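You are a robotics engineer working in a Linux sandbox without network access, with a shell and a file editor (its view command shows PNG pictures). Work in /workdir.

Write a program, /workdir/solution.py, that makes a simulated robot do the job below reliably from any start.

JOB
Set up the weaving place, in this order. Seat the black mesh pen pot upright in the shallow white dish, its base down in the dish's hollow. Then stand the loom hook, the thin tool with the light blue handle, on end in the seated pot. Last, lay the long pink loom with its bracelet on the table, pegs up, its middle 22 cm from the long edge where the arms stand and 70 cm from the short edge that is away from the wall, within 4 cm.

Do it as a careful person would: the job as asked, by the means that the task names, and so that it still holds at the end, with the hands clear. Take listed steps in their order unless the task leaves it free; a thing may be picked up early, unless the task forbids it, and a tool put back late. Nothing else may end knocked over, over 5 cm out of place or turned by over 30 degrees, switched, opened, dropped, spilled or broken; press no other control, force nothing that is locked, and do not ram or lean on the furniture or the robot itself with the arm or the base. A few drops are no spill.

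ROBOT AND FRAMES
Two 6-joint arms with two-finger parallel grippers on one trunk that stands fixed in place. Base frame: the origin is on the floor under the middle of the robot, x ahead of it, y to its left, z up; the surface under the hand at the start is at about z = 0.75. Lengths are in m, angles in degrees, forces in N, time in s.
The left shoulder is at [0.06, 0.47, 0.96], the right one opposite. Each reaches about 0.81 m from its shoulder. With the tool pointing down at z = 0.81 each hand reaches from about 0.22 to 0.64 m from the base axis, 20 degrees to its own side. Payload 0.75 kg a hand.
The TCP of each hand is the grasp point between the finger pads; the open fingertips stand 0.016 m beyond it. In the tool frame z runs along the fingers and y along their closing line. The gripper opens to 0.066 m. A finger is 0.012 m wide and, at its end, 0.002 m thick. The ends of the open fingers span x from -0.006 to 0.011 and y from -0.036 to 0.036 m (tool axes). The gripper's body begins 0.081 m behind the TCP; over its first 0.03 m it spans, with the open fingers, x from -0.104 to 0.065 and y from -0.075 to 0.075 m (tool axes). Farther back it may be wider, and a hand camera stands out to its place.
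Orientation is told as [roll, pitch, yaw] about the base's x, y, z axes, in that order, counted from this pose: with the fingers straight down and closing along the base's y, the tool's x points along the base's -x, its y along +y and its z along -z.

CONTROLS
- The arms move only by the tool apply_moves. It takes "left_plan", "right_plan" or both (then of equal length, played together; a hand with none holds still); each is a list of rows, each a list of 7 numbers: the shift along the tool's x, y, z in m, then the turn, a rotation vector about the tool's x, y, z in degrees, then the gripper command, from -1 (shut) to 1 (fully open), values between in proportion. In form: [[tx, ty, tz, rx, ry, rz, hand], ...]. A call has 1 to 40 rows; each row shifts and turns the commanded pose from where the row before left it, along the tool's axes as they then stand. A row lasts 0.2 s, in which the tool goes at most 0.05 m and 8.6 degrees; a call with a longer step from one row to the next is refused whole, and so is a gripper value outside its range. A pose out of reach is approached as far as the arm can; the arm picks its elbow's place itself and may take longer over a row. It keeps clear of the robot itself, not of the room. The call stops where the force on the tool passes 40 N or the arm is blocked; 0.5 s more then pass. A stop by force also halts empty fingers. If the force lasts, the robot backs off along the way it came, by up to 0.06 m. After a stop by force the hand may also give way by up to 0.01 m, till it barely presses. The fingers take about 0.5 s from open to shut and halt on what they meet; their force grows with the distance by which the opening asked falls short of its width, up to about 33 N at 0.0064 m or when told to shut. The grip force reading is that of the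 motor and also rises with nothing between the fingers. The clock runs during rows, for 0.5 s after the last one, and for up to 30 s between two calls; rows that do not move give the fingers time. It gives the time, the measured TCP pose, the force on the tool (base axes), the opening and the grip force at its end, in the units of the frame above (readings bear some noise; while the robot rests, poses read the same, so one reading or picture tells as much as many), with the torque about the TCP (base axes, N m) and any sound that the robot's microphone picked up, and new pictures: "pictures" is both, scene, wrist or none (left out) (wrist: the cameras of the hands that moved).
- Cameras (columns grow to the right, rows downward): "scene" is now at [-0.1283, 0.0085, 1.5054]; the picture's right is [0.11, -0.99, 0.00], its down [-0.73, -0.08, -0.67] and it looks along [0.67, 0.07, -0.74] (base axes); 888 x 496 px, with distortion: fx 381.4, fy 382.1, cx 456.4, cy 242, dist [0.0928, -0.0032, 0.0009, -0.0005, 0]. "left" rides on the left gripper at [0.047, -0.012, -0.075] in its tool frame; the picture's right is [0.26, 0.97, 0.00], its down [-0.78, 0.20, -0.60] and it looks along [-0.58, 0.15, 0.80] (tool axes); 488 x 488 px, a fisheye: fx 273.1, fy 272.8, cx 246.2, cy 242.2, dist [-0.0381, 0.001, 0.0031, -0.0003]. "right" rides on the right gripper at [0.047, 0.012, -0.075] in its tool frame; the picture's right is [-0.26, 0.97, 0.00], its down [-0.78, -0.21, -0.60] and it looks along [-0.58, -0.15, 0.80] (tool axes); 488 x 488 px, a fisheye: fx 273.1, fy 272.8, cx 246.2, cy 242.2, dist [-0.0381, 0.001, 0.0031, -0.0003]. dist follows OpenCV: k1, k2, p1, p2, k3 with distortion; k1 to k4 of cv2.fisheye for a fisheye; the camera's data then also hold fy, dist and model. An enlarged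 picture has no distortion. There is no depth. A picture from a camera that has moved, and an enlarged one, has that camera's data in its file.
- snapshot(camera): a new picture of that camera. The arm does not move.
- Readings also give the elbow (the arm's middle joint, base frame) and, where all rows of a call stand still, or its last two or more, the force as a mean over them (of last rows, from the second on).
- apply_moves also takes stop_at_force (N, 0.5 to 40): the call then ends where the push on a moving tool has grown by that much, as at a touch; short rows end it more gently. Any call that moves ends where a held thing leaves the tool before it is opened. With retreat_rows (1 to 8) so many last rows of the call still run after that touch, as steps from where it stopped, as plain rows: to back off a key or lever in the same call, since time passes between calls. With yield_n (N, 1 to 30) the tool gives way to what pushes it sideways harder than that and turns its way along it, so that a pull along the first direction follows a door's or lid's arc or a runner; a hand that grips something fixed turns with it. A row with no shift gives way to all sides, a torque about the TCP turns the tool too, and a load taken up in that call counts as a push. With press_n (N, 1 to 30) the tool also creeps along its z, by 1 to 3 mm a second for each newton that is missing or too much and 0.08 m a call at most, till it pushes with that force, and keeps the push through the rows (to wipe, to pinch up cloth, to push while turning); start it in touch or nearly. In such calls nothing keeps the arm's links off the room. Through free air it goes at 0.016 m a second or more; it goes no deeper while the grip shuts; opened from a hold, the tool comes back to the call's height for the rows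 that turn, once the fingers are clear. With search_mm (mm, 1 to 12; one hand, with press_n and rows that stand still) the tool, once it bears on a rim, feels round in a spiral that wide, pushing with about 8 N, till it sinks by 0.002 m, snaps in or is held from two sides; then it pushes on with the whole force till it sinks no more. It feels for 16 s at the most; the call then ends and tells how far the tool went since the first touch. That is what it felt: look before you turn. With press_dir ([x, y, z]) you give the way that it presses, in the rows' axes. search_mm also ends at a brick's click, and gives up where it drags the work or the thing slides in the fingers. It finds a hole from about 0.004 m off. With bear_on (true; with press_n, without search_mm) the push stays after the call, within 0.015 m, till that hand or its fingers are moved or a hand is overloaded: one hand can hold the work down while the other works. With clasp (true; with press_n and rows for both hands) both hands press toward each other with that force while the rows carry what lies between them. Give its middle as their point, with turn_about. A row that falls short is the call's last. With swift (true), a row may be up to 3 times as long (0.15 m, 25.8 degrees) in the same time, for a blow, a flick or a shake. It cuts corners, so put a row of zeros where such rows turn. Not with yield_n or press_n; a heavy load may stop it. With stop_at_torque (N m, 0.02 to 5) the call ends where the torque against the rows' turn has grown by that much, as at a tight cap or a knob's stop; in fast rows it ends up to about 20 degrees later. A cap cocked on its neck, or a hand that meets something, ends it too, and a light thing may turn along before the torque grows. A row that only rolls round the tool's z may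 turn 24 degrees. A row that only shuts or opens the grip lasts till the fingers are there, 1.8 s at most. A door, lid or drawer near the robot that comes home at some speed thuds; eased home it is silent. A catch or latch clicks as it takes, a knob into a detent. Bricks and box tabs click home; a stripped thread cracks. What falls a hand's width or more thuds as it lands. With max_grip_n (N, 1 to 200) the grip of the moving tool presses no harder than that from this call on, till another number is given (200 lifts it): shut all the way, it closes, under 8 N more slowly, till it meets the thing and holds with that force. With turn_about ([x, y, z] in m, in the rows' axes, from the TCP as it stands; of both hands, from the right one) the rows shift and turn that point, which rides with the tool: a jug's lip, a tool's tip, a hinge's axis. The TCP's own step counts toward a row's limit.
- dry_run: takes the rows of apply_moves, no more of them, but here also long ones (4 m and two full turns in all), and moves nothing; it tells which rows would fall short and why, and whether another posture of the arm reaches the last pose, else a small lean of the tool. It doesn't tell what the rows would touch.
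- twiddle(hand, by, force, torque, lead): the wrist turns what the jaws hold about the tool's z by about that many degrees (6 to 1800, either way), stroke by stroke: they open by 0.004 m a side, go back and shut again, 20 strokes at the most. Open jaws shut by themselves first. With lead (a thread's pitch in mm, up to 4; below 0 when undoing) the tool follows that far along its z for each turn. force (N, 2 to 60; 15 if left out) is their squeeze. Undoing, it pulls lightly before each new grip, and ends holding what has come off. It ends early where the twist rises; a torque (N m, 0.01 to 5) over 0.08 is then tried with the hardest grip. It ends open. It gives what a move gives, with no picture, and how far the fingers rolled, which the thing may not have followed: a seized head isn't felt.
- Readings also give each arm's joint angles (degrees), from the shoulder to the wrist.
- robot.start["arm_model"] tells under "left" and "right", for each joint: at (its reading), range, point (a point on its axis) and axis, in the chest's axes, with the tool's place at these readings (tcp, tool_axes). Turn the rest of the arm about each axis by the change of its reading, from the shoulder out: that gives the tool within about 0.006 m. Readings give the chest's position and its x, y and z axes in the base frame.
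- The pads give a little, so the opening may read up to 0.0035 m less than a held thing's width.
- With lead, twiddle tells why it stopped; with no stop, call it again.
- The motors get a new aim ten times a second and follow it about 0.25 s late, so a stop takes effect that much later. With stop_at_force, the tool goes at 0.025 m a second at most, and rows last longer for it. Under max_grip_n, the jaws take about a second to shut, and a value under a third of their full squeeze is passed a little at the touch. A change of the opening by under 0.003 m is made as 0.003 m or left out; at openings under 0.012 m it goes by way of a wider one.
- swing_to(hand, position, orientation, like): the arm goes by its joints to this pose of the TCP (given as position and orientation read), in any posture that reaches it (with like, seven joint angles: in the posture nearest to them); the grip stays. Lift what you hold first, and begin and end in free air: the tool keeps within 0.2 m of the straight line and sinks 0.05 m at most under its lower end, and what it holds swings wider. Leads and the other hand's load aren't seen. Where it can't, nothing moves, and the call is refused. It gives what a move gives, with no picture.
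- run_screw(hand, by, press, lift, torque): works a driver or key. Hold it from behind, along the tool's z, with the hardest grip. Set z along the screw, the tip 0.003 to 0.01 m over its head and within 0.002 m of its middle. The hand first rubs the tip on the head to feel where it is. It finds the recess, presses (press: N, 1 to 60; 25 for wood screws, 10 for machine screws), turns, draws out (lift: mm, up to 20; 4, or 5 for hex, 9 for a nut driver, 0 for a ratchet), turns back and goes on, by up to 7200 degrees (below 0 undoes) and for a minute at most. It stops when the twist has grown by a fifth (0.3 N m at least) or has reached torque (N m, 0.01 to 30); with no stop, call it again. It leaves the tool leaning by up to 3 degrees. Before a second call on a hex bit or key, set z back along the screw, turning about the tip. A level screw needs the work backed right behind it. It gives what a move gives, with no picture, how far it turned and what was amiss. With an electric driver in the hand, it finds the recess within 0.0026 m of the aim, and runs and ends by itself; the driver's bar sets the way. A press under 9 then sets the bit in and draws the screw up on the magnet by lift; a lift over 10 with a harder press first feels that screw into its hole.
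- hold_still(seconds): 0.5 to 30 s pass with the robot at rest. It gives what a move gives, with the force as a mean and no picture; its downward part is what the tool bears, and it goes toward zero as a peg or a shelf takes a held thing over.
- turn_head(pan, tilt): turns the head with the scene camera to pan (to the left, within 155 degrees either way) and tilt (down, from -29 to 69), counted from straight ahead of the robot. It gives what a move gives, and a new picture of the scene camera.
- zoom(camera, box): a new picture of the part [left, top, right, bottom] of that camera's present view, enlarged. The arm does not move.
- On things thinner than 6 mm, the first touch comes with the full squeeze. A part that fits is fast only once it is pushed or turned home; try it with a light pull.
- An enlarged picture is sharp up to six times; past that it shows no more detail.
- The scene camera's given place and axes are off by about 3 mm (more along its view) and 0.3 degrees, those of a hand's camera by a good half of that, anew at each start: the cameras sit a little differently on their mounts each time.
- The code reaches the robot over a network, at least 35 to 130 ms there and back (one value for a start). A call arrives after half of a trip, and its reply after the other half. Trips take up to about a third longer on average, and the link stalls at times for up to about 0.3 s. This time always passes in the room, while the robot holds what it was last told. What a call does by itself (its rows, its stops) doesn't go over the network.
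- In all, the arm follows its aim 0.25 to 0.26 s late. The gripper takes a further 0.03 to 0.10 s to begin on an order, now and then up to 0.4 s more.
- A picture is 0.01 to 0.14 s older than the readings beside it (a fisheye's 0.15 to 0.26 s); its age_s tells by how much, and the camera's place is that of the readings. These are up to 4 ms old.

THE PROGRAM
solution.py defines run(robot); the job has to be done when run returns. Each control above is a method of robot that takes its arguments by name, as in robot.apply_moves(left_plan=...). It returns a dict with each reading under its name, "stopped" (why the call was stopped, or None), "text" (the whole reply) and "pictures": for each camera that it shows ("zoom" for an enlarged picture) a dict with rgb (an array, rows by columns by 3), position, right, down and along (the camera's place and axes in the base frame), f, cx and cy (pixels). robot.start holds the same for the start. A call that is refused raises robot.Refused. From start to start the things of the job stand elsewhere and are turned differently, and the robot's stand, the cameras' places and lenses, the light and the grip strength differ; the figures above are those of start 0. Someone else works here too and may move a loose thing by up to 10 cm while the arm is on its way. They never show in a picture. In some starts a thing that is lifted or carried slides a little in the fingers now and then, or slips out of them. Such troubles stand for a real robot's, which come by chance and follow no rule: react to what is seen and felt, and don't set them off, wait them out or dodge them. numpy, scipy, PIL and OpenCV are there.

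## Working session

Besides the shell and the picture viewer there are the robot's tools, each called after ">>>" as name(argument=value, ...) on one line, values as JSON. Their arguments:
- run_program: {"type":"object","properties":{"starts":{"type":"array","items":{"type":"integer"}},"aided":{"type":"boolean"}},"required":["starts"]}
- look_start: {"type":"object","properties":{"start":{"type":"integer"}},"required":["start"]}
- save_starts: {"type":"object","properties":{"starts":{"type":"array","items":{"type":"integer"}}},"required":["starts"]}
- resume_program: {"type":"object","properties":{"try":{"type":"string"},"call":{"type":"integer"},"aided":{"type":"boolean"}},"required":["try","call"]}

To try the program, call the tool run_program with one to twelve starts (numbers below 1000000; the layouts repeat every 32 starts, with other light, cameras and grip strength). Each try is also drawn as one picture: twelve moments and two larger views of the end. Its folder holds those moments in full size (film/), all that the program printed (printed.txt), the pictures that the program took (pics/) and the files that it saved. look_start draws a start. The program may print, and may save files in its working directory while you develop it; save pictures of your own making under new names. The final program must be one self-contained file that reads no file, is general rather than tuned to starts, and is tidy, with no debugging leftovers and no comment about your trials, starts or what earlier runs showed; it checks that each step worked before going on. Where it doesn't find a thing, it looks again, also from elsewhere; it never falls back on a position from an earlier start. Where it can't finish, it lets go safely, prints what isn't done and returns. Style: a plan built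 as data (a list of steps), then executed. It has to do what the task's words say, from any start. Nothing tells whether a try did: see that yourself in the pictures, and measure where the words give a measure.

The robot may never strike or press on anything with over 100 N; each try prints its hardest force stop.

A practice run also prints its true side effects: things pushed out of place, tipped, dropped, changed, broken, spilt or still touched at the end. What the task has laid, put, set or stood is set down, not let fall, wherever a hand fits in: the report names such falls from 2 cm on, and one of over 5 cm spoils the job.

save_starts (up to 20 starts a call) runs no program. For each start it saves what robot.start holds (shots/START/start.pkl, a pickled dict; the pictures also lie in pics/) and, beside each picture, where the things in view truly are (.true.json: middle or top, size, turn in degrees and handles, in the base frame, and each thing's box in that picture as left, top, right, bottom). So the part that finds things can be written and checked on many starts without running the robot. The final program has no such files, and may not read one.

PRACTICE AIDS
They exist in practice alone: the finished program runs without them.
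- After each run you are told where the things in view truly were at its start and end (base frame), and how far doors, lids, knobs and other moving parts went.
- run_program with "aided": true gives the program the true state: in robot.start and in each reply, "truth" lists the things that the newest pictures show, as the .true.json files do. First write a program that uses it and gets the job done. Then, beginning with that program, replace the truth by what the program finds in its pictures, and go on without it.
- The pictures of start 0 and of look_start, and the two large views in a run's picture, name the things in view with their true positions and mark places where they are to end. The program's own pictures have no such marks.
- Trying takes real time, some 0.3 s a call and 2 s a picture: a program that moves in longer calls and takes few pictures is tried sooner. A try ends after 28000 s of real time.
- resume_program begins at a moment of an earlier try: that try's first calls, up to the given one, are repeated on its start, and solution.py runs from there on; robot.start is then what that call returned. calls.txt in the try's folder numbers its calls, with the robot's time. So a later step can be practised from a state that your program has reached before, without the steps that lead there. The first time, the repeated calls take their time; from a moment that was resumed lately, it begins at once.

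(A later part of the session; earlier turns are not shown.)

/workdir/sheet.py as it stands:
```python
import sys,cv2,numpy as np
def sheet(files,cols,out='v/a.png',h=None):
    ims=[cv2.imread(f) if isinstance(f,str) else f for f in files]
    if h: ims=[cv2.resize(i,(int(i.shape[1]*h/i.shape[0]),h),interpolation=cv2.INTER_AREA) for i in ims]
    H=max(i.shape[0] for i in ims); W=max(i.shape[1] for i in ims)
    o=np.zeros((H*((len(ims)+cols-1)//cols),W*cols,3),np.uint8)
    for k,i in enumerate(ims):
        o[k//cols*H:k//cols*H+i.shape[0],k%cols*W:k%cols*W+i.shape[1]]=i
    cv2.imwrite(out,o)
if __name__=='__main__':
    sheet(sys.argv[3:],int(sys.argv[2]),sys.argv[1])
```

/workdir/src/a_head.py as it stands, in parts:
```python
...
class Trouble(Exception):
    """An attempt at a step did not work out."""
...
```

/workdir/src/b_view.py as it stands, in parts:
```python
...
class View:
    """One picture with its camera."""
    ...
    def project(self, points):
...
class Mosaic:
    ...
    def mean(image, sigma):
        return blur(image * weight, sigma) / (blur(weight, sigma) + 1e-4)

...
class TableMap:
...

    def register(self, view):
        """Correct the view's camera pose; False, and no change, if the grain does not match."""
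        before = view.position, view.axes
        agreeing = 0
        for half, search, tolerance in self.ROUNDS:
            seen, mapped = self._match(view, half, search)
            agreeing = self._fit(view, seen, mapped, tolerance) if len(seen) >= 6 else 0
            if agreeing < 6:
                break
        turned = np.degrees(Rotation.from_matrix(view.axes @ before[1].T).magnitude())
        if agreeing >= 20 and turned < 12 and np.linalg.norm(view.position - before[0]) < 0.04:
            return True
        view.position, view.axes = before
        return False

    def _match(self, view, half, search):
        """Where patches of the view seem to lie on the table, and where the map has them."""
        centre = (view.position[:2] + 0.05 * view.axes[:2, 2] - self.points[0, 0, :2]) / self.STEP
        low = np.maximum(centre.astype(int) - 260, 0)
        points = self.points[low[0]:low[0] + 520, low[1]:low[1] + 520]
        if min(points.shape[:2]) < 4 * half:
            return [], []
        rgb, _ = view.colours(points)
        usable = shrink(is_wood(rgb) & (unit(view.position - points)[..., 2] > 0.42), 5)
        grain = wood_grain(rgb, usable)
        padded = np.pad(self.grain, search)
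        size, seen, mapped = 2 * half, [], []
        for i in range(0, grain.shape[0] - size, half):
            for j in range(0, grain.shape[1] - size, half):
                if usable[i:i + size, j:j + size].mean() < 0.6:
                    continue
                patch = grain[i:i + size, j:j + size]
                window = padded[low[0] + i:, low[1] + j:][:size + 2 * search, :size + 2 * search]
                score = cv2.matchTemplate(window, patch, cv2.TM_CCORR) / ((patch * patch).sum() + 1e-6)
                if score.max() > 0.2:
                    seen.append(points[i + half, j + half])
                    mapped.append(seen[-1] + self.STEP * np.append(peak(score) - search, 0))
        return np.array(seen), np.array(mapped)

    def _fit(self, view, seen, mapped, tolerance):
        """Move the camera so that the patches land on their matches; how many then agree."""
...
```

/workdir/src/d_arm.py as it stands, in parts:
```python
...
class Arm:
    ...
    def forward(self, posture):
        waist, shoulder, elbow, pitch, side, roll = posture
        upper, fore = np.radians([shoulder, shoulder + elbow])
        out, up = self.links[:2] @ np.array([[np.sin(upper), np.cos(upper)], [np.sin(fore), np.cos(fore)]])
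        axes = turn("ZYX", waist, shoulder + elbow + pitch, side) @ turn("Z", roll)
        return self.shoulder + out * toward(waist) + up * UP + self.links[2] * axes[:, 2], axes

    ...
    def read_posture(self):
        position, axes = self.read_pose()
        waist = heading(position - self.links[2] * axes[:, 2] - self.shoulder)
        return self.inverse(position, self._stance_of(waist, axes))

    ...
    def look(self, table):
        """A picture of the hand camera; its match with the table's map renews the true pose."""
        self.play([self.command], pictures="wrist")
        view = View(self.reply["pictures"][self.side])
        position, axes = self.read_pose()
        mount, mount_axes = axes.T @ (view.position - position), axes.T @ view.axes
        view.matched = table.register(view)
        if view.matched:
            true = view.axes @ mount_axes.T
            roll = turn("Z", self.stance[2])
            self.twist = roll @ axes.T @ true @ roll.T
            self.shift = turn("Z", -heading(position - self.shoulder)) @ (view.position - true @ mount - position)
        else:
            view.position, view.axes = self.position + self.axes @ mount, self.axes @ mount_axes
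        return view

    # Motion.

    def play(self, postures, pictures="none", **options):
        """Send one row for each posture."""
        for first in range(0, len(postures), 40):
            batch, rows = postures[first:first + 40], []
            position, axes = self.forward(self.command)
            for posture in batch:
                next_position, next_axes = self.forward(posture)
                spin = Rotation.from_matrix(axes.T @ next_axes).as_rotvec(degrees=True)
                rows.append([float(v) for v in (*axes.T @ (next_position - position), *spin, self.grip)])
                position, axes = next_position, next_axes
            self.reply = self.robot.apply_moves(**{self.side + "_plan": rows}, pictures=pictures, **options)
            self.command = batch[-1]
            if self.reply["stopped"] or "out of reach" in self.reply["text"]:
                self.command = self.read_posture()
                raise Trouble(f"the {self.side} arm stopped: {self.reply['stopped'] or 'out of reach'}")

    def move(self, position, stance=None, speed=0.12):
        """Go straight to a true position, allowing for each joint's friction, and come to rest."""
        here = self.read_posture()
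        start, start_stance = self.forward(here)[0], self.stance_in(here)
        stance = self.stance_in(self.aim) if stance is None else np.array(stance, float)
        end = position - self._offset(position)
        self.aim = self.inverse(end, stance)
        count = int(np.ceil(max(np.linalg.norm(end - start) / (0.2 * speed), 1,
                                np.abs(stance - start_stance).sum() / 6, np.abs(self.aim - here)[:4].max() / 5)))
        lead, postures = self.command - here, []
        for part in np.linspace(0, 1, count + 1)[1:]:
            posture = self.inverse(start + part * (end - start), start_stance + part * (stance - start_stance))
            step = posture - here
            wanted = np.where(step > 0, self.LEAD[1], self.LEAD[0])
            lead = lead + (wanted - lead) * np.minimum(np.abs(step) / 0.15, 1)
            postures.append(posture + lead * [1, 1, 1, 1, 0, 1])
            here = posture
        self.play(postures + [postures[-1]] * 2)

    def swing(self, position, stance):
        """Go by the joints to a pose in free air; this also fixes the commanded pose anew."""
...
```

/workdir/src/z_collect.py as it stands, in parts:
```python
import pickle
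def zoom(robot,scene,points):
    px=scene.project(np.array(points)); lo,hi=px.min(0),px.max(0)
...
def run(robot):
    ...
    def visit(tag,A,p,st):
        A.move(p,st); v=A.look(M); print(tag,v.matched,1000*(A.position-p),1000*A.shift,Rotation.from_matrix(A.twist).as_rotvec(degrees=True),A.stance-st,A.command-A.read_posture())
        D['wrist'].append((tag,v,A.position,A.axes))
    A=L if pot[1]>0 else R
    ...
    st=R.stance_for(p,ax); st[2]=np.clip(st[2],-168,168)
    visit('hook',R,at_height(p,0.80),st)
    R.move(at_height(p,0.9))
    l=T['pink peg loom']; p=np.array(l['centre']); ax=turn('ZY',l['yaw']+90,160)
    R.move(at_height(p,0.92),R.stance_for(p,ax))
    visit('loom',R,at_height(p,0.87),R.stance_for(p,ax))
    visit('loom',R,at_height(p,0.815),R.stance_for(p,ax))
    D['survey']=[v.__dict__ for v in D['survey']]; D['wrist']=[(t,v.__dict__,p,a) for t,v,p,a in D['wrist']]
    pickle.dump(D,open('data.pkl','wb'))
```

```bash
cd /workdir; python3 - <<'EOF'
import re
s=open('src/b_view.py').read()
a=s.index('    def register(self, view):'); b=s.index('    def _match(')
s=s[:a]+'''    def register(self, view, axis):
        """Correct the view's camera pose; False, and no change, if the grain does not match.

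        The pose may be far off about the given axis, so several turns about it are tried.
        """
        position, axes = view.position, view.axes
        for angle in (0, 6, -6, 12, -12):
            view.position, view.axes = position, Rotation.from_rotvec(np.radians(angle) * axis).as_matrix() @ axes
            for half, search, tolerance in self.ROUNDS:
                seen, mapped = self._match(view, half, search)
                agreeing = self._fit(view, seen, mapped, tolerance) if len(seen) >= 6 else 0
                if agreeing < 6:
                    break
            turned = np.degrees(Rotation.from_matrix(view.axes @ axes.T).magnitude())
            near = turned < 18 and np.linalg.norm(view.position - position) < 0.04
            if near and agreeing >= max(20, 0.6 * len(seen)):
                return True
        view.position, view.axes = position, axes
        return False

'''+s[b:]
open('src/b_view.py','w').write(s)
s=open('src/d_arm.py').read()
s=s.replace('''        view.matched = table.register(view)
''','''        view.position, view.axes = self.position + self.axes @ mount, self.axes @ mount_axes
        view.matched = table.register(view, self.axes[:, 2])
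''').replace('''        else:
            view.position, view.axes = self.position + self.axes @ mount, self.axes @ mount_axes
''','')
a=s.index('    def play(self'); b=s.index('    def move(self')
s=s[:a]+'''    def play(self, postures, pictures="none", **options):
        """Send rows that pass through these postures."""
        rows, last = [], self.command
        position, axes = self.forward(last)
        for goal in postures:
            end, end_axes = self.forward(goal)
            angle = np.degrees(Rotation.from_matrix(axes.T @ end_axes).magnitude())
            count = int(max(np.linalg.norm(end - position) / 0.045, angle / 8)) + 1
            for posture in np.linspace(last, goal, count + 1)[1:]:
                end, end_axes = self.forward(posture)
                spin = Rotation.from_matrix(axes.T @ end_axes).as_rotvec(degrees=True)
                rows.append([float(v) for v in (*axes.T @ (end - position), *spin, self.grip)])
                position, axes = end, end_axes
            last = goal
        for first in range(0, len(rows), 40):
            self.reply = self.robot.apply_moves(**{self.side + "_plan": rows[first:first + 40]},
                                                pictures=pictures, **options)
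            if self.reply["stopped"] or "out of reach" in self.reply["text"]:
                self.command = self.read_posture()
                raise Trouble(f"the {self.side} arm stopped: {self.reply['stopped'] or 'out of reach'}")
        self.command = last

'''+s[b:]
s=s.replace('''        self.play(postures + [postures[-1]] * 2)
''','''        self.play(postures + [postures[-1]] * 2)
        LEADS.append((self.side,self.aim,self.aim-first,step,self.command-self.read_posture()))#DEV
''').replace("        here = self.read_posture()\n","        here = self.read_posture()\n        first=here#DEV\n")
open('src/d_arm.py','w').write(s)
s=open('src/z_collect.py').read()
s=s.replace("import pickle","import pickle\nLEADS=[]").replace("    pickle.dump","    D['leads']=LEADS\n    pickle.dump").replace("print(tag,v.matched,1000*(A.position-p),1000*A.shift,Rotation.from_matrix(A.twist).as_rotvec(degrees=True),A.stance-st,A.command-A.read_posture())","print(tag,v.matched,1000*(A.position-p),1000*A.shift,Rotation.from_matrix(A.twist).as_rotvec(degrees=True))")
s=s.replace("D['wrist'].append((tag,v,A.position,A.axes))","D['wrist'].append((tag,v,A.position,A.axes)); D.setdefault('wt',[]).append(A.reply['truth'])")
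open('src/z_collect.py','w').write(s)
EOF
cat src/a_head.py src/b_view.py src/d_arm.py src/z_collect.py > solution.py; python3 -c "import solution"
```

```text
(no output)
```

>>> run_program(starts=[25,29,14,20,27], aided=true)

```text
start 25: the program ran to its end; ended at 45 s after 27 calls; force stops 0; side effects: none; picture: runs/007_start25/film.png
truly, at the start (base frame, m): pen pot middle [0.656, 0.089, 0.799], turned 170.0 degrees; dish top [0.41, 0.025, 0.758], turned -90.0 degrees; loom hook middle [0.39, -0.352, 0.756], turned -90.0 degrees; pot top [0.656, 0.089, 0.754], turned 170.0 degrees; pink peg loom middle [0.42, -0.118, 0.765], turned -27.0 degrees; craft table top [0.63, -0.19, 0.75], turned -90.0 degrees; loom band middle [0.457, -0.25, 0.761], turned -86.0 degrees; loom band middle [0.471, -0.256, 0.764], turned -101.0 degrees; loom band middle [0.464, -0.25, 0.761], turned -93.0 degrees; loom band middle [0.463, -0.26, 0.761], turned -88.0 degrees; starburst bracelet middle [0.42, -0.12, 0.774], turned -27.0 degrees; loom band middle [0.475, -0.292, 0.754], turned -81.0 degrees; loom band middle [0.503, -0.283, 0.754], turned -80.0 degrees; letter bead middle [0.48, -0.329, 0.755], turned 137.0 degrees; clear bead box middle [0.525, -0.295, 0.76], turned -80.0 degrees; rubber band middle [0.512, -0.313, 0.753]
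truly, at the end (base frame, m): pen pot middle [0.656, 0.089, 0.799], turned 170.0 degrees; dish top [0.41, 0.025, 0.758], turned -90.0 degrees; loom hook middle [0.39, -0.352, 0.756], turned -90.0 degrees; pot top [0.656, 0.089, 0.754], turned 170.0 degrees; pink peg loom middle [0.42, -0.118, 0.765], turned -27.0 degrees; craft table top [0.63, -0.19, 0.75], turned -90.0 degrees; starburst bracelet middle [0.42, -0.12, 0.774], turned -27.0 degrees; letter bead middle [0.454, -0.211, 0.761], turned -65.0 degrees; letter bead middle [0.448, -0.215, 0.761], turned 116.0 degrees; letter bead middle [0.464, -0.21, 0.762], turned -169.0 degrees; letter bead middle [0.448, -0.213, 0.755], turned -75.0 degrees; letter bead middle [0.472, -0.208, 0.762], turned 10.0 degrees; letter bead middle [0.457, -0.211, 0.755], turned -87.0 degrees; letter bead middle [0.458, -0.218, 0.761], turned -2.0 degrees; letter bead middle [0.464, -0.211, 0.755], turned -66.0 degrees; letter bead middle [0.47, -0.209, 0.755], turned -65.0 degrees
truly, parts that move: clear key slides from 0 (shut) to 2 (open) mm: -0 at the start, -0 to -0 on the way, -0 at the end; count key slides from 0 (shut) to 2 (open) mm: -0 at the start, -0 to -0 on the way, -0 at the end; ink pad lid turns from 0 (shut) to 180 (open) degrees: 180 at the start, 180 to 180 on the way, 180 at the end; bead box lid turns from 0 (shut) to 186 (open) degrees: 186 at the start, 186 to 186 on the way, 186 at the end
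pot True [-0.2  0.3 -3.1] [0.4 0.1 2.4] [ 0.3 -1.   1. ]
pot True [-1.1  2.8 -8.6] [0.1 1.4 1.9] [ 0.4 -1.2  1. ]
hook True [ 2.9 -3.4  1. ] [ 0.2 -4.2  0.3] [-5.6  1.1  3.3]
hook True [-0.4 -3.4 -3. ] [-2.4 -7.8 -1.8] [-4.7  1.8  4.3]
loom True [ 3.1 -5.9 -0.4] [ -3.1 -12.7  -0.6] [-3.7  0.7  4.4]
loom True [ 0.8 -1.5 -1.2] [ -2.7 -14.6  -0.7] [-3.2  0.6  4.9]

start 29: the program ran to its end; ended at 47 s after 27 calls; force stops 0; side effects: none; picture: runs/007_start29/film.png
truly, at the start (base frame, m): pen pot middle [0.575, 0.002, 0.799], turned -147.0 degrees; dish top [0.36, 0.025, 0.758], turned -90.0 degrees; loom hook middle [0.34, -0.352, 0.756], turned -90.0 degrees; pink peg loom middle [0.37, -0.118, 0.765], turned -27.0 degrees; craft table top [0.58, -0.19, 0.75], turned -90.0 degrees; count key middle [0.434, 0.148, 0.78], slid to -0.0 (shut 0.0, open 0.002); starburst bracelet middle [0.37, -0.12, 0.774], turned -27.0 degrees; rubber band middle [0.325, 0.102, 0.751]; rubber band middle [0.354, 0.102, 0.751]; rubber band middle [0.328, 0.124, 0.751]; rubber band middle [0.354, 0.124, 0.751]; clear key middle [0.436, 0.18, 0.78], slid to -0.0 (shut 0.0, open 0.002); rubber band middle [0.326, 0.147, 0.751]; rubber band middle [0.353, 0.146, 0.751]; bead dish middle [0.36, 0.025, 0.762], turned -90.0 degrees; band counter middle [0.42, 0.16, 0.764], turned 90.0 degrees
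truly, at the end (base frame, m): pen pot middle [0.575, 0.002, 0.799], turned -147.0 degrees; dish top [0.36, 0.025, 0.758], turned -90.0 degrees; loom hook middle [0.34, -0.352, 0.756], turned -90.0 degrees; pot top [0.575, 0.002, 0.754], turned -147.0 degrees; pink peg loom middle [0.37, -0.118, 0.765], turned -27.0 degrees; craft table top [0.58, -0.19, 0.75], turned -90.0 degrees; starburst bracelet middle [0.37, -0.12, 0.774], turned -27.0 degrees; letter bead middle [0.404, -0.211, 0.761], turned -65.0 degrees; letter bead middle [0.398, -0.215, 0.761], turned 116.0 degrees; letter bead middle [0.414, -0.21, 0.762], turned -169.0 degrees; letter bead middle [0.398, -0.213, 0.755], turned -75.0 degrees; letter bead middle [0.422, -0.208, 0.762], turned 10.0 degrees; letter bead middle [0.407, -0.211, 0.755], turned -87.0 degrees; letter bead middle [0.414, -0.211, 0.755], turned -66.0 degrees; letter bead middle [0.408, -0.218, 0.761], turned -2.0 degrees; letter bead middle [0.42, -0.209, 0.755], turned -65.0 degrees
truly, parts that move: count key slides from 0 (shut) to 2 (open) mm: -0 at the start, -0 to -0 on the way, -0 at the end; clear key slides from 0 (shut) to 2 (open) mm: -0 at the start, -0 to -0 on the way, -0 at the end; ink pad lid turns from 0 (shut) to 180 (open) degrees: 180 at the start, 180 to 180 on the way, 180 at the end
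pot True [-1.1  1.9 -0.3] [0.5 1.1 5.6] [ 1.7 -0.8 -4.5]
pot True [ 1.2  2.2 -5.7] [0.7 1.8 5.3] [ 1.6 -0.9 -4.7]
hook True [-2.   3.1 -1.9] [-1.3  3.2 -1.5] [ 0.8 -0.6 -1.3]
hook True [ 1.8  0.7 -1.7] [-1.2  3.6 -2. ] [ 0.7 -0.5 -1.4]
loom True [-0.4  2.4  1.2] [ 0.3  5.2 -1.2] [ 0.6 -0.5 -1.5]
loom True [ 1.2  0.5 -0.3] [ 0.2  5.7 -1.4] [ 0.4 -0.5 -1.6]

start 14: the program ran to its end; ended at 43 s after 27 calls; force stops 0; side effects: none; picture: runs/007_start14/film.png
truly, at the start (base frame, m): pen pot middle [0.485, -0.086, 0.799], turned 40.0 degrees; dish top [0.31, 0.025, 0.758], turned -90.0 degrees; loom hook middle [0.271, -0.356, 0.756], turned -97.0 degrees; pot top [0.485, -0.086, 0.754], turned 40.0 degrees; pink peg loom middle [0.32, -0.118, 0.765], turned -27.0 degrees; craft table top [0.53, -0.19, 0.75], turned -90.0 degrees; bead dish middle [0.31, 0.025, 0.762], turned -90.0 degrees; count key middle [0.384, 0.148, 0.78], slid to -0.0 (shut 0.0, open 0.002); rubber band middle [0.304, 0.102, 0.751]; clear key middle [0.386, 0.18, 0.78], slid to -0.0 (shut 0.0, open 0.002); band counter middle [0.37, 0.16, 0.764], turned 90.0 degrees; rubber band middle [0.304, 0.124, 0.751]; rubber band middle [0.275, 0.102, 0.751]; letter bead middle [0.409, -0.368, 0.755], turned -164.0 degrees; letter bead middle [0.417, -0.367, 0.755], turned 98.0 degrees; starburst bracelet middle [0.32, -0.12, 0.774], turned -27.0 degrees
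truly, at the end (base frame, m): pen pot middle [0.485, -0.086, 0.799], turned 40.0 degrees; dish top [0.31, 0.025, 0.758], turned -90.0 degrees; loom hook middle [0.271, -0.356, 0.756], turned -97.0 degrees; pink peg loom middle [0.32, -0.118, 0.765], turned -27.0 degrees; craft table top [0.53, -0.19, 0.75], turned -90.0 degrees; starburst bracelet middle [0.32, -0.12, 0.774], turned -27.0 degrees; letter bead middle [0.354, -0.211, 0.761], turned -65.0 degrees; letter bead middle [0.348, -0.215, 0.761], turned 116.0 degrees; letter bead middle [0.364, -0.21, 0.762], turned -169.0 degrees; letter bead middle [0.348, -0.213, 0.755], turned -75.0 degrees; letter bead middle [0.372, -0.208, 0.762], turned 10.0 degrees; letter bead middle [0.357, -0.211, 0.755], turned -87.0 degrees; letter bead middle [0.358, -0.218, 0.761], turned -2.0 degrees; letter bead middle [0.364, -0.211, 0.755], turned -66.0 degrees; letter bead middle [0.37, -0.209, 0.755], turned -65.0 degrees; letter bead middle [0.35, -0.223, 0.761], turned -83.0 degrees
truly, parts that move: count key slides from 0 (shut) to 2 (open) mm: -0 at the start, -0 to -0 on the way, -0 at the end; clear key slides from 0 (shut) to 2 (open) mm: -0 at the start, -0 to -0 on the way, -0 at the end
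pot True [-2.2 -0.6 -5.9] [-0.9  1.7 -2.5] [-0.2  0.8  3.2]
pot True [-0.4 -0.2 -1.5] [-1.   1.3 -2.1] [-0.2  0.8  3.2]
hook True [ 0.4 -0.4  3.6] [-1.6  2.   0.2] [-0.4  1.1  3.2]
hook True [0.9 1.  0.8] [-1.7  2.2 -0. ] [-0.3  1.   3.1]
loom True [-0.1  0.4 -1.8] [-1.   1.3 -0.7] [-0.5  0.8  3.1]
loom True [ 0.3 -0.6 -1.8] [-0.8  1.7 -1.4] [-0.5  0.8  3.2]

start 20: the program ran to its end; ended at 47 s after 27 calls; force stops 0; side effects: none; picture: runs/007_start20/film.png
truly, at the start (base frame, m): pen pot middle [0.509, -0.003, 0.799], turned -90.0 degrees; dish top [0.31, 0.025, 0.758], turned -90.0 degrees; loom hook middle [0.29, -0.352, 0.756], turned -90.0 degrees; pink peg loom middle [0.32, -0.118, 0.765], turned -27.0 degrees; craft table top [0.53, -0.19, 0.75], turned -90.0 degrees; count key middle [0.384, 0.148, 0.78], slid to -0.0 (shut 0.0, open 0.002); bead dish middle [0.31, 0.025, 0.762], turned -90.0 degrees; clear key middle [0.386, 0.18, 0.78], slid to -0.0 (shut 0.0, open 0.002); band counter middle [0.37, 0.16, 0.764], turned 90.0 degrees; rubber band middle [0.304, 0.102, 0.751]; rubber band middle [0.304, 0.124, 0.751]; rubber band middle [0.275, 0.102, 0.751]; rubber band middle [0.303, 0.146, 0.751]; rubber band middle [0.278, 0.124, 0.751]; rubber band middle [0.276, 0.147, 0.751]; rubber band middle [0.303, 0.169, 0.751]
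truly, at the end (base frame, m): pen pot middle [0.509, -0.003, 0.799], turned -90.0 degrees; dish top [0.31, 0.025, 0.758], turned -90.0 degrees; loom hook middle [0.29, -0.352, 0.756], turned -90.0 degrees; pot top [0.509, -0.003, 0.754], turned -90.0 degrees; pink peg loom middle [0.32, -0.118, 0.765], turned -27.0 degrees; craft table top [0.53, -0.19, 0.75], turned -90.0 degrees; starburst bracelet middle [0.32, -0.12, 0.774], turned -27.0 degrees; letter bead middle [0.354, -0.211, 0.761], turned -65.0 degrees; letter bead middle [0.348, -0.215, 0.761], turned 116.0 degrees; letter bead middle [0.364, -0.21, 0.762], turned -169.0 degrees; letter bead middle [0.348, -0.213, 0.755], turned -75.0 degrees; letter bead middle [0.357, -0.211, 0.755], turned -87.0 degrees; letter bead middle [0.372, -0.208, 0.762], turned 10.0 degrees; letter bead middle [0.358, -0.218, 0.761], turned -2.0 degrees; letter bead middle [0.364, -0.211, 0.755], turned -66.0 degrees; letter bead middle [0.37, -0.209, 0.755], turned -65.0 degrees
truly, parts that move: count key slides from 0 (shut) to 2 (open) mm: -0 at the start, -0 to -0 on the way, -0 at the end; clear key slides from 0 (shut) to 2 (open) mm: -0 at the start, -0 to -0 on the way, -0 at the end; ink pad lid turns from 0 (shut) to 180 (open) degrees: 180 at the start, 180 to 180 on the way, 180 at the end
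pot True [ 1.6  5.1 -2. ] [5.  3.8 1.9] [ 0.9 -1.5 -1.8]
pot True [-1.  -0.7 -5.4] [5.5 3.5 1.7] [ 0.8 -1.4 -2. ]
hook True [-0.9 -1.9 -1.7] [ 4.2  2.6 -0.6] [ 0.9 -1.4 -1.9]
hook True [0.3 0.6 1. ] [ 4.4  2.8 -1.4] [ 0.8 -1.4 -2.1]
loom True [-0.6 -1.2  0.3] [5.7 3.5 0.3] [ 0.8 -1.3 -2.2]
loom True [-0.6 -0.4 -1. ] [ 6.   3.5 -0.2] [ 0.7 -1.3 -2.2]

start 27: the program ran to its end; ended at 49 s after 27 calls; force stops 0; side effects: none; picture: runs/007_start27/film.png
truly, at the start (base frame, m): pen pot middle [0.561, 0.079, 0.799], turned -16.0 degrees; dish top [0.36, 0.025, 0.758], turned -90.0 degrees; loom hook middle [0.341, -0.355, 0.756], turned 66.0 degrees; pot top [0.561, 0.079, 0.754], turned -16.0 degrees; pink peg loom middle [0.37, -0.118, 0.765], turned -27.0 degrees; craft table top [0.58, -0.19, 0.75], turned -90.0 degrees; count key middle [0.434, 0.148, 0.78], slid to -0.0 (shut 0.0, open 0.002); clear key middle [0.436, 0.18, 0.78], slid to -0.0 (shut 0.0, open 0.002); rubber band middle [0.328, 0.124, 0.751]; rubber band middle [0.354, 0.124, 0.751]; band counter middle [0.42, 0.16, 0.764], turned 90.0 degrees; rubber band middle [0.325, 0.102, 0.751]; rubber band middle [0.354, 0.102, 0.751]; rubber band middle [0.326, 0.147, 0.751]; rubber band middle [0.353, 0.145, 0.751]; rubber band middle [0.353, 0.169, 0.751]
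truly, at the end (base frame, m): pen pot middle [0.561, 0.079, 0.799], turned -16.0 degrees; dish top [0.36, 0.025, 0.758], turned -90.0 degrees; loom hook middle [0.341, -0.355, 0.756], turned 66.0 degrees; pot top [0.561, 0.079, 0.754], turned -16.0 degrees; pink peg loom middle [0.37, -0.118, 0.765], turned -27.0 degrees; craft table top [0.58, -0.19, 0.75], turned -90.0 degrees; starburst bracelet middle [0.37, -0.12, 0.774], turned -27.0 degrees; letter bead middle [0.404, -0.211, 0.761], turned -65.0 degrees; letter bead middle [0.414, -0.21, 0.762], turned -169.0 degrees; letter bead middle [0.398, -0.215, 0.761], turned 116.0 degrees; letter bead middle [0.422, -0.208, 0.762], turned 10.0 degrees; letter bead middle [0.398, -0.213, 0.755], turned -75.0 degrees; letter bead middle [0.407, -0.211, 0.755], turned -87.0 degrees; letter bead middle [0.42, -0.209, 0.755], turned -65.0 degrees; letter bead middle [0.414, -0.211, 0.755], turned -66.0 degrees; letter bead middle [0.408, -0.218, 0.761], turned -2.0 degrees
truly, parts that move: count key slides from 0 (shut) to 2 (open) mm: -0 at the start, -0 to -0 on the way, -0 at the end; clear key slides from 0 (shut) to 2 (open) mm: -0 at the start, -0 to -0 on the way, -0 at the end; ink pad lid turns from 0 (shut) to 180 (open) degrees: 180 at the start, 180 to 180 on the way, 180 at the end
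pot True [-9.9 -1.1 -5. ] [-5.8 -9.6 -0.3] [-2.5  0.8  3.6]
pot True [-1.8  0.8 -5. ] [ -6.3 -11.   -0.4] [-2.3  0.8  3.9]
hook True [-4.6 -0.3 -0.4] [-5.8  0.9 -0.1] [ 1.1  0.  -1. ]
hook True [ 1.7 -0.4  0.6] [-6.4  1.4 -0.3] [ 0.8 -0.  -1.3]
loom True [-5.3  6.4 -0.8] [-5.4  9.  -0.7] [ 0.4  0.3 -1.2]
loom True [-0.5 -0.2 -1.6] [-5.6  9.7 -0.5] [ 0.1  0.2 -1.4]
```

```bash
cd /workdir; cat > t4.py <<'EOF'
import pickle,glob,numpy as np
np.set_printoptions(suppress=True,precision=2,linewidth=200)
rows=[]
for f in sorted(glob.glob('runs/007*/data.pkl')):
    for side,aim,d,step,lead in pickle.load(open(f,'rb'))['leads']:
        u,fo=np.radians([aim[1],aim[1]+aim[2]])
        rows.append((f[9:16],side,0.306*np.sin(u),0.3*np.sin(fo),0.2*np.sin(np.radians(aim[1:4].sum())),d,step,lead))
for j in (0,1,2,3,5):
    for sg in (-1,1):
        R=[r for r in rows if r[5][j]*sg>1.0 and r[6][j]*sg>0.1]
        y=np.array([r[7][j] for r in R])
        X=np.array([[1,(r[2]+r[3]) if j<2 else r[3],r[4]] for r in R]); c=np.linalg.lstsq(X,y,rcond=None)[0]
        print(j,sg,len(R),'mean',y.mean().round(2),'sd',y.std().round(2),'fit',c,'res',(y-X@c).std().round(2))
        if j==1: print('   ',[(round(r[2]+r[3],2).item(),round(r[7][j],1).item()) for r in sorted(R,key=lambda r:r[2]+r[3])])
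EOF
python3 t4.py
cat > dev.py <<'EOF'
import pickle,glob,sys,numpy as np,cv2,os,json
np.set_printoptions(suppress=True,precision=3,linewidth=200)
src=''.join(open(f).read() for f in sorted(glob.glob('/workdir/src/[a-y]_*.py')))
exec(src)
from sheet import sheet
def mk(d):
    v=View.__new__(View); v.__dict__.update(d); return v
def data():
    for f in sorted(glob.glob('/workdir/runs/00[67]*/data.pkl')):
        D=pickle.load(open(f,'rb')); D['survey']=[mk(v) for v in D['survey']]; D['wrist']=[(t,mk(v),p,a) for t,v,p,a in D['wrist']]
        yield f.split('/')[-2],D
def loadpic(f):
    d=json.load(open(f.replace('.png','.json'))); d['rgb']=cv2.imread(f)[:,:,::-1]; return View(d)
def show(rgb): return np.ascontiguousarray(rgb[::-1,::-1,::-1])
EOF
cat > t5.py <<'EOF'
from dev import *
ims=[]
for n,D in data():
    ims+=[v.rgb[:,:,::-1] for t,v,p,a in D['wrist']]
    if len(ims)>=18: break
sheet(ims,6,'v/a.png',h=320)
v=loadpic('runs/003_start0/pics/008_zoom.png')
im=cv2.resize(v.rgb[80:370,280:510,::-1],None,fx=4,fy=4,interpolation=cv2.INTER_CUBIC)
a=np.radians(np.arange(0,360,6)); C=np.c_[np.cos(a),np.sin(a),0*a]
def cost(x):
    return 0
for r,z,c in ((.04,.848,(0,255,0)),(.04,.75,(0,255,255))):
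    for p in v.project(np.array([0.5415,-0.0045,z])+r*C): cv2.circle(im,tuple(((p+0.5-[280,80])*4).astype(int)),2,c,-1)
v2=loadpic('runs/003_start0/pics/009_zoom.png')
im2=cv2.resize(v2.rgb[50:340,100:400,::-1],None,fx=4,fy=4,interpolation=cv2.INTER_CUBIC)
cv2.imwrite('v/b.png',np.hstack([im,im2]))
EOF
python3 t5.py
```

```text
0 -1 11 mean -0.14 sd 0.2 fit [-0.2  -0.05  0.94] res 0.19
0 1 21 mean 0.13 sd 0.15 fit [ 0.2  -0.08 -0.91] res 0.14
1 -1 15 mean -1.67 sd 0.55 fit [ 0.39 -6.67  0.61] res 0.19
    [(0.21, -0.8), (0.22, -1.2), (0.22, -0.8), (0.22, -1.0), (0.23, -1.4), (0.27, -1.7), (0.27, -1.8), (0.29, -1.2), (0.33, -2.0), (0.36, -2.0), (0.37, -1.9), (0.41, -2.4), (0.42, -2.3), (0.43, -2.4), (0.43, -2.3)]
1 1 44 mean -0.17 sd 0.22 fit [ 0.32 -1.08 -0.88] res 0.17
    [(0.27, 0.0), (0.27, -0.2), (0.27, -0.2), (0.27, 0.0), (0.27, 0.2), (0.27, 0.3), (0.29, -0.0), (0.29, 0.2), (0.29, 0.3), (0.33, -0.1), (0.33, -0.1), (0.33, -0.4), (0.36, -0.4), (0.37, -0.1), (0.37, -0.1), (0.37, -0.2), (0.37, -0.3), (0.37, -0.1), (0.37, 0.0), (0.37, 0.1), (0.37, -0.0), (0.37, -0.0), (0.4, -0.3), (0.41, -0.2), (0.41, -0.1), (0.41, -0.3), (0.41, 0.0), (0.41, -0.2), (0.41, -0.3), (0.42, -0.4), (0.43, -0.3), (0.43, -0.3), (0.44, -0.4), (0.44, -0.1), (0.44, -0.1), (0.47, -0.3), (0.48, -0.3), (0.54, -0.3), (0.54, -0.3), (0.55, -0.4), (0.57, -0.7), (0.57, 0.0), (0.57, -0.6), (0.57, -0.4)]
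2 -1 22 mean -0.87 sd 0.32 fit [-0.32 -1.56 -1.8 ] res 0.3
2 1 31 mean 0.07 sd 0.28 fit [ 0.95 -3.64  0.4 ] res 0.25
3 -1 40 mean -0.32 sd 0.27 fit [ 0.09 -1.49 -0.6 ] res 0.26
3 1 17 mean 0.32 sd 0.18 fit [ 0.78 -1.66  0.27] res 0.18
5 -1 5 mean -0.22 sd 0.2 fit [  5.47 -20.51  -0.19] res 0.19
5 1 6 mean 0.16 sd 0.19 fit [ 0.8  -2.6   0.33] res 0.17
```

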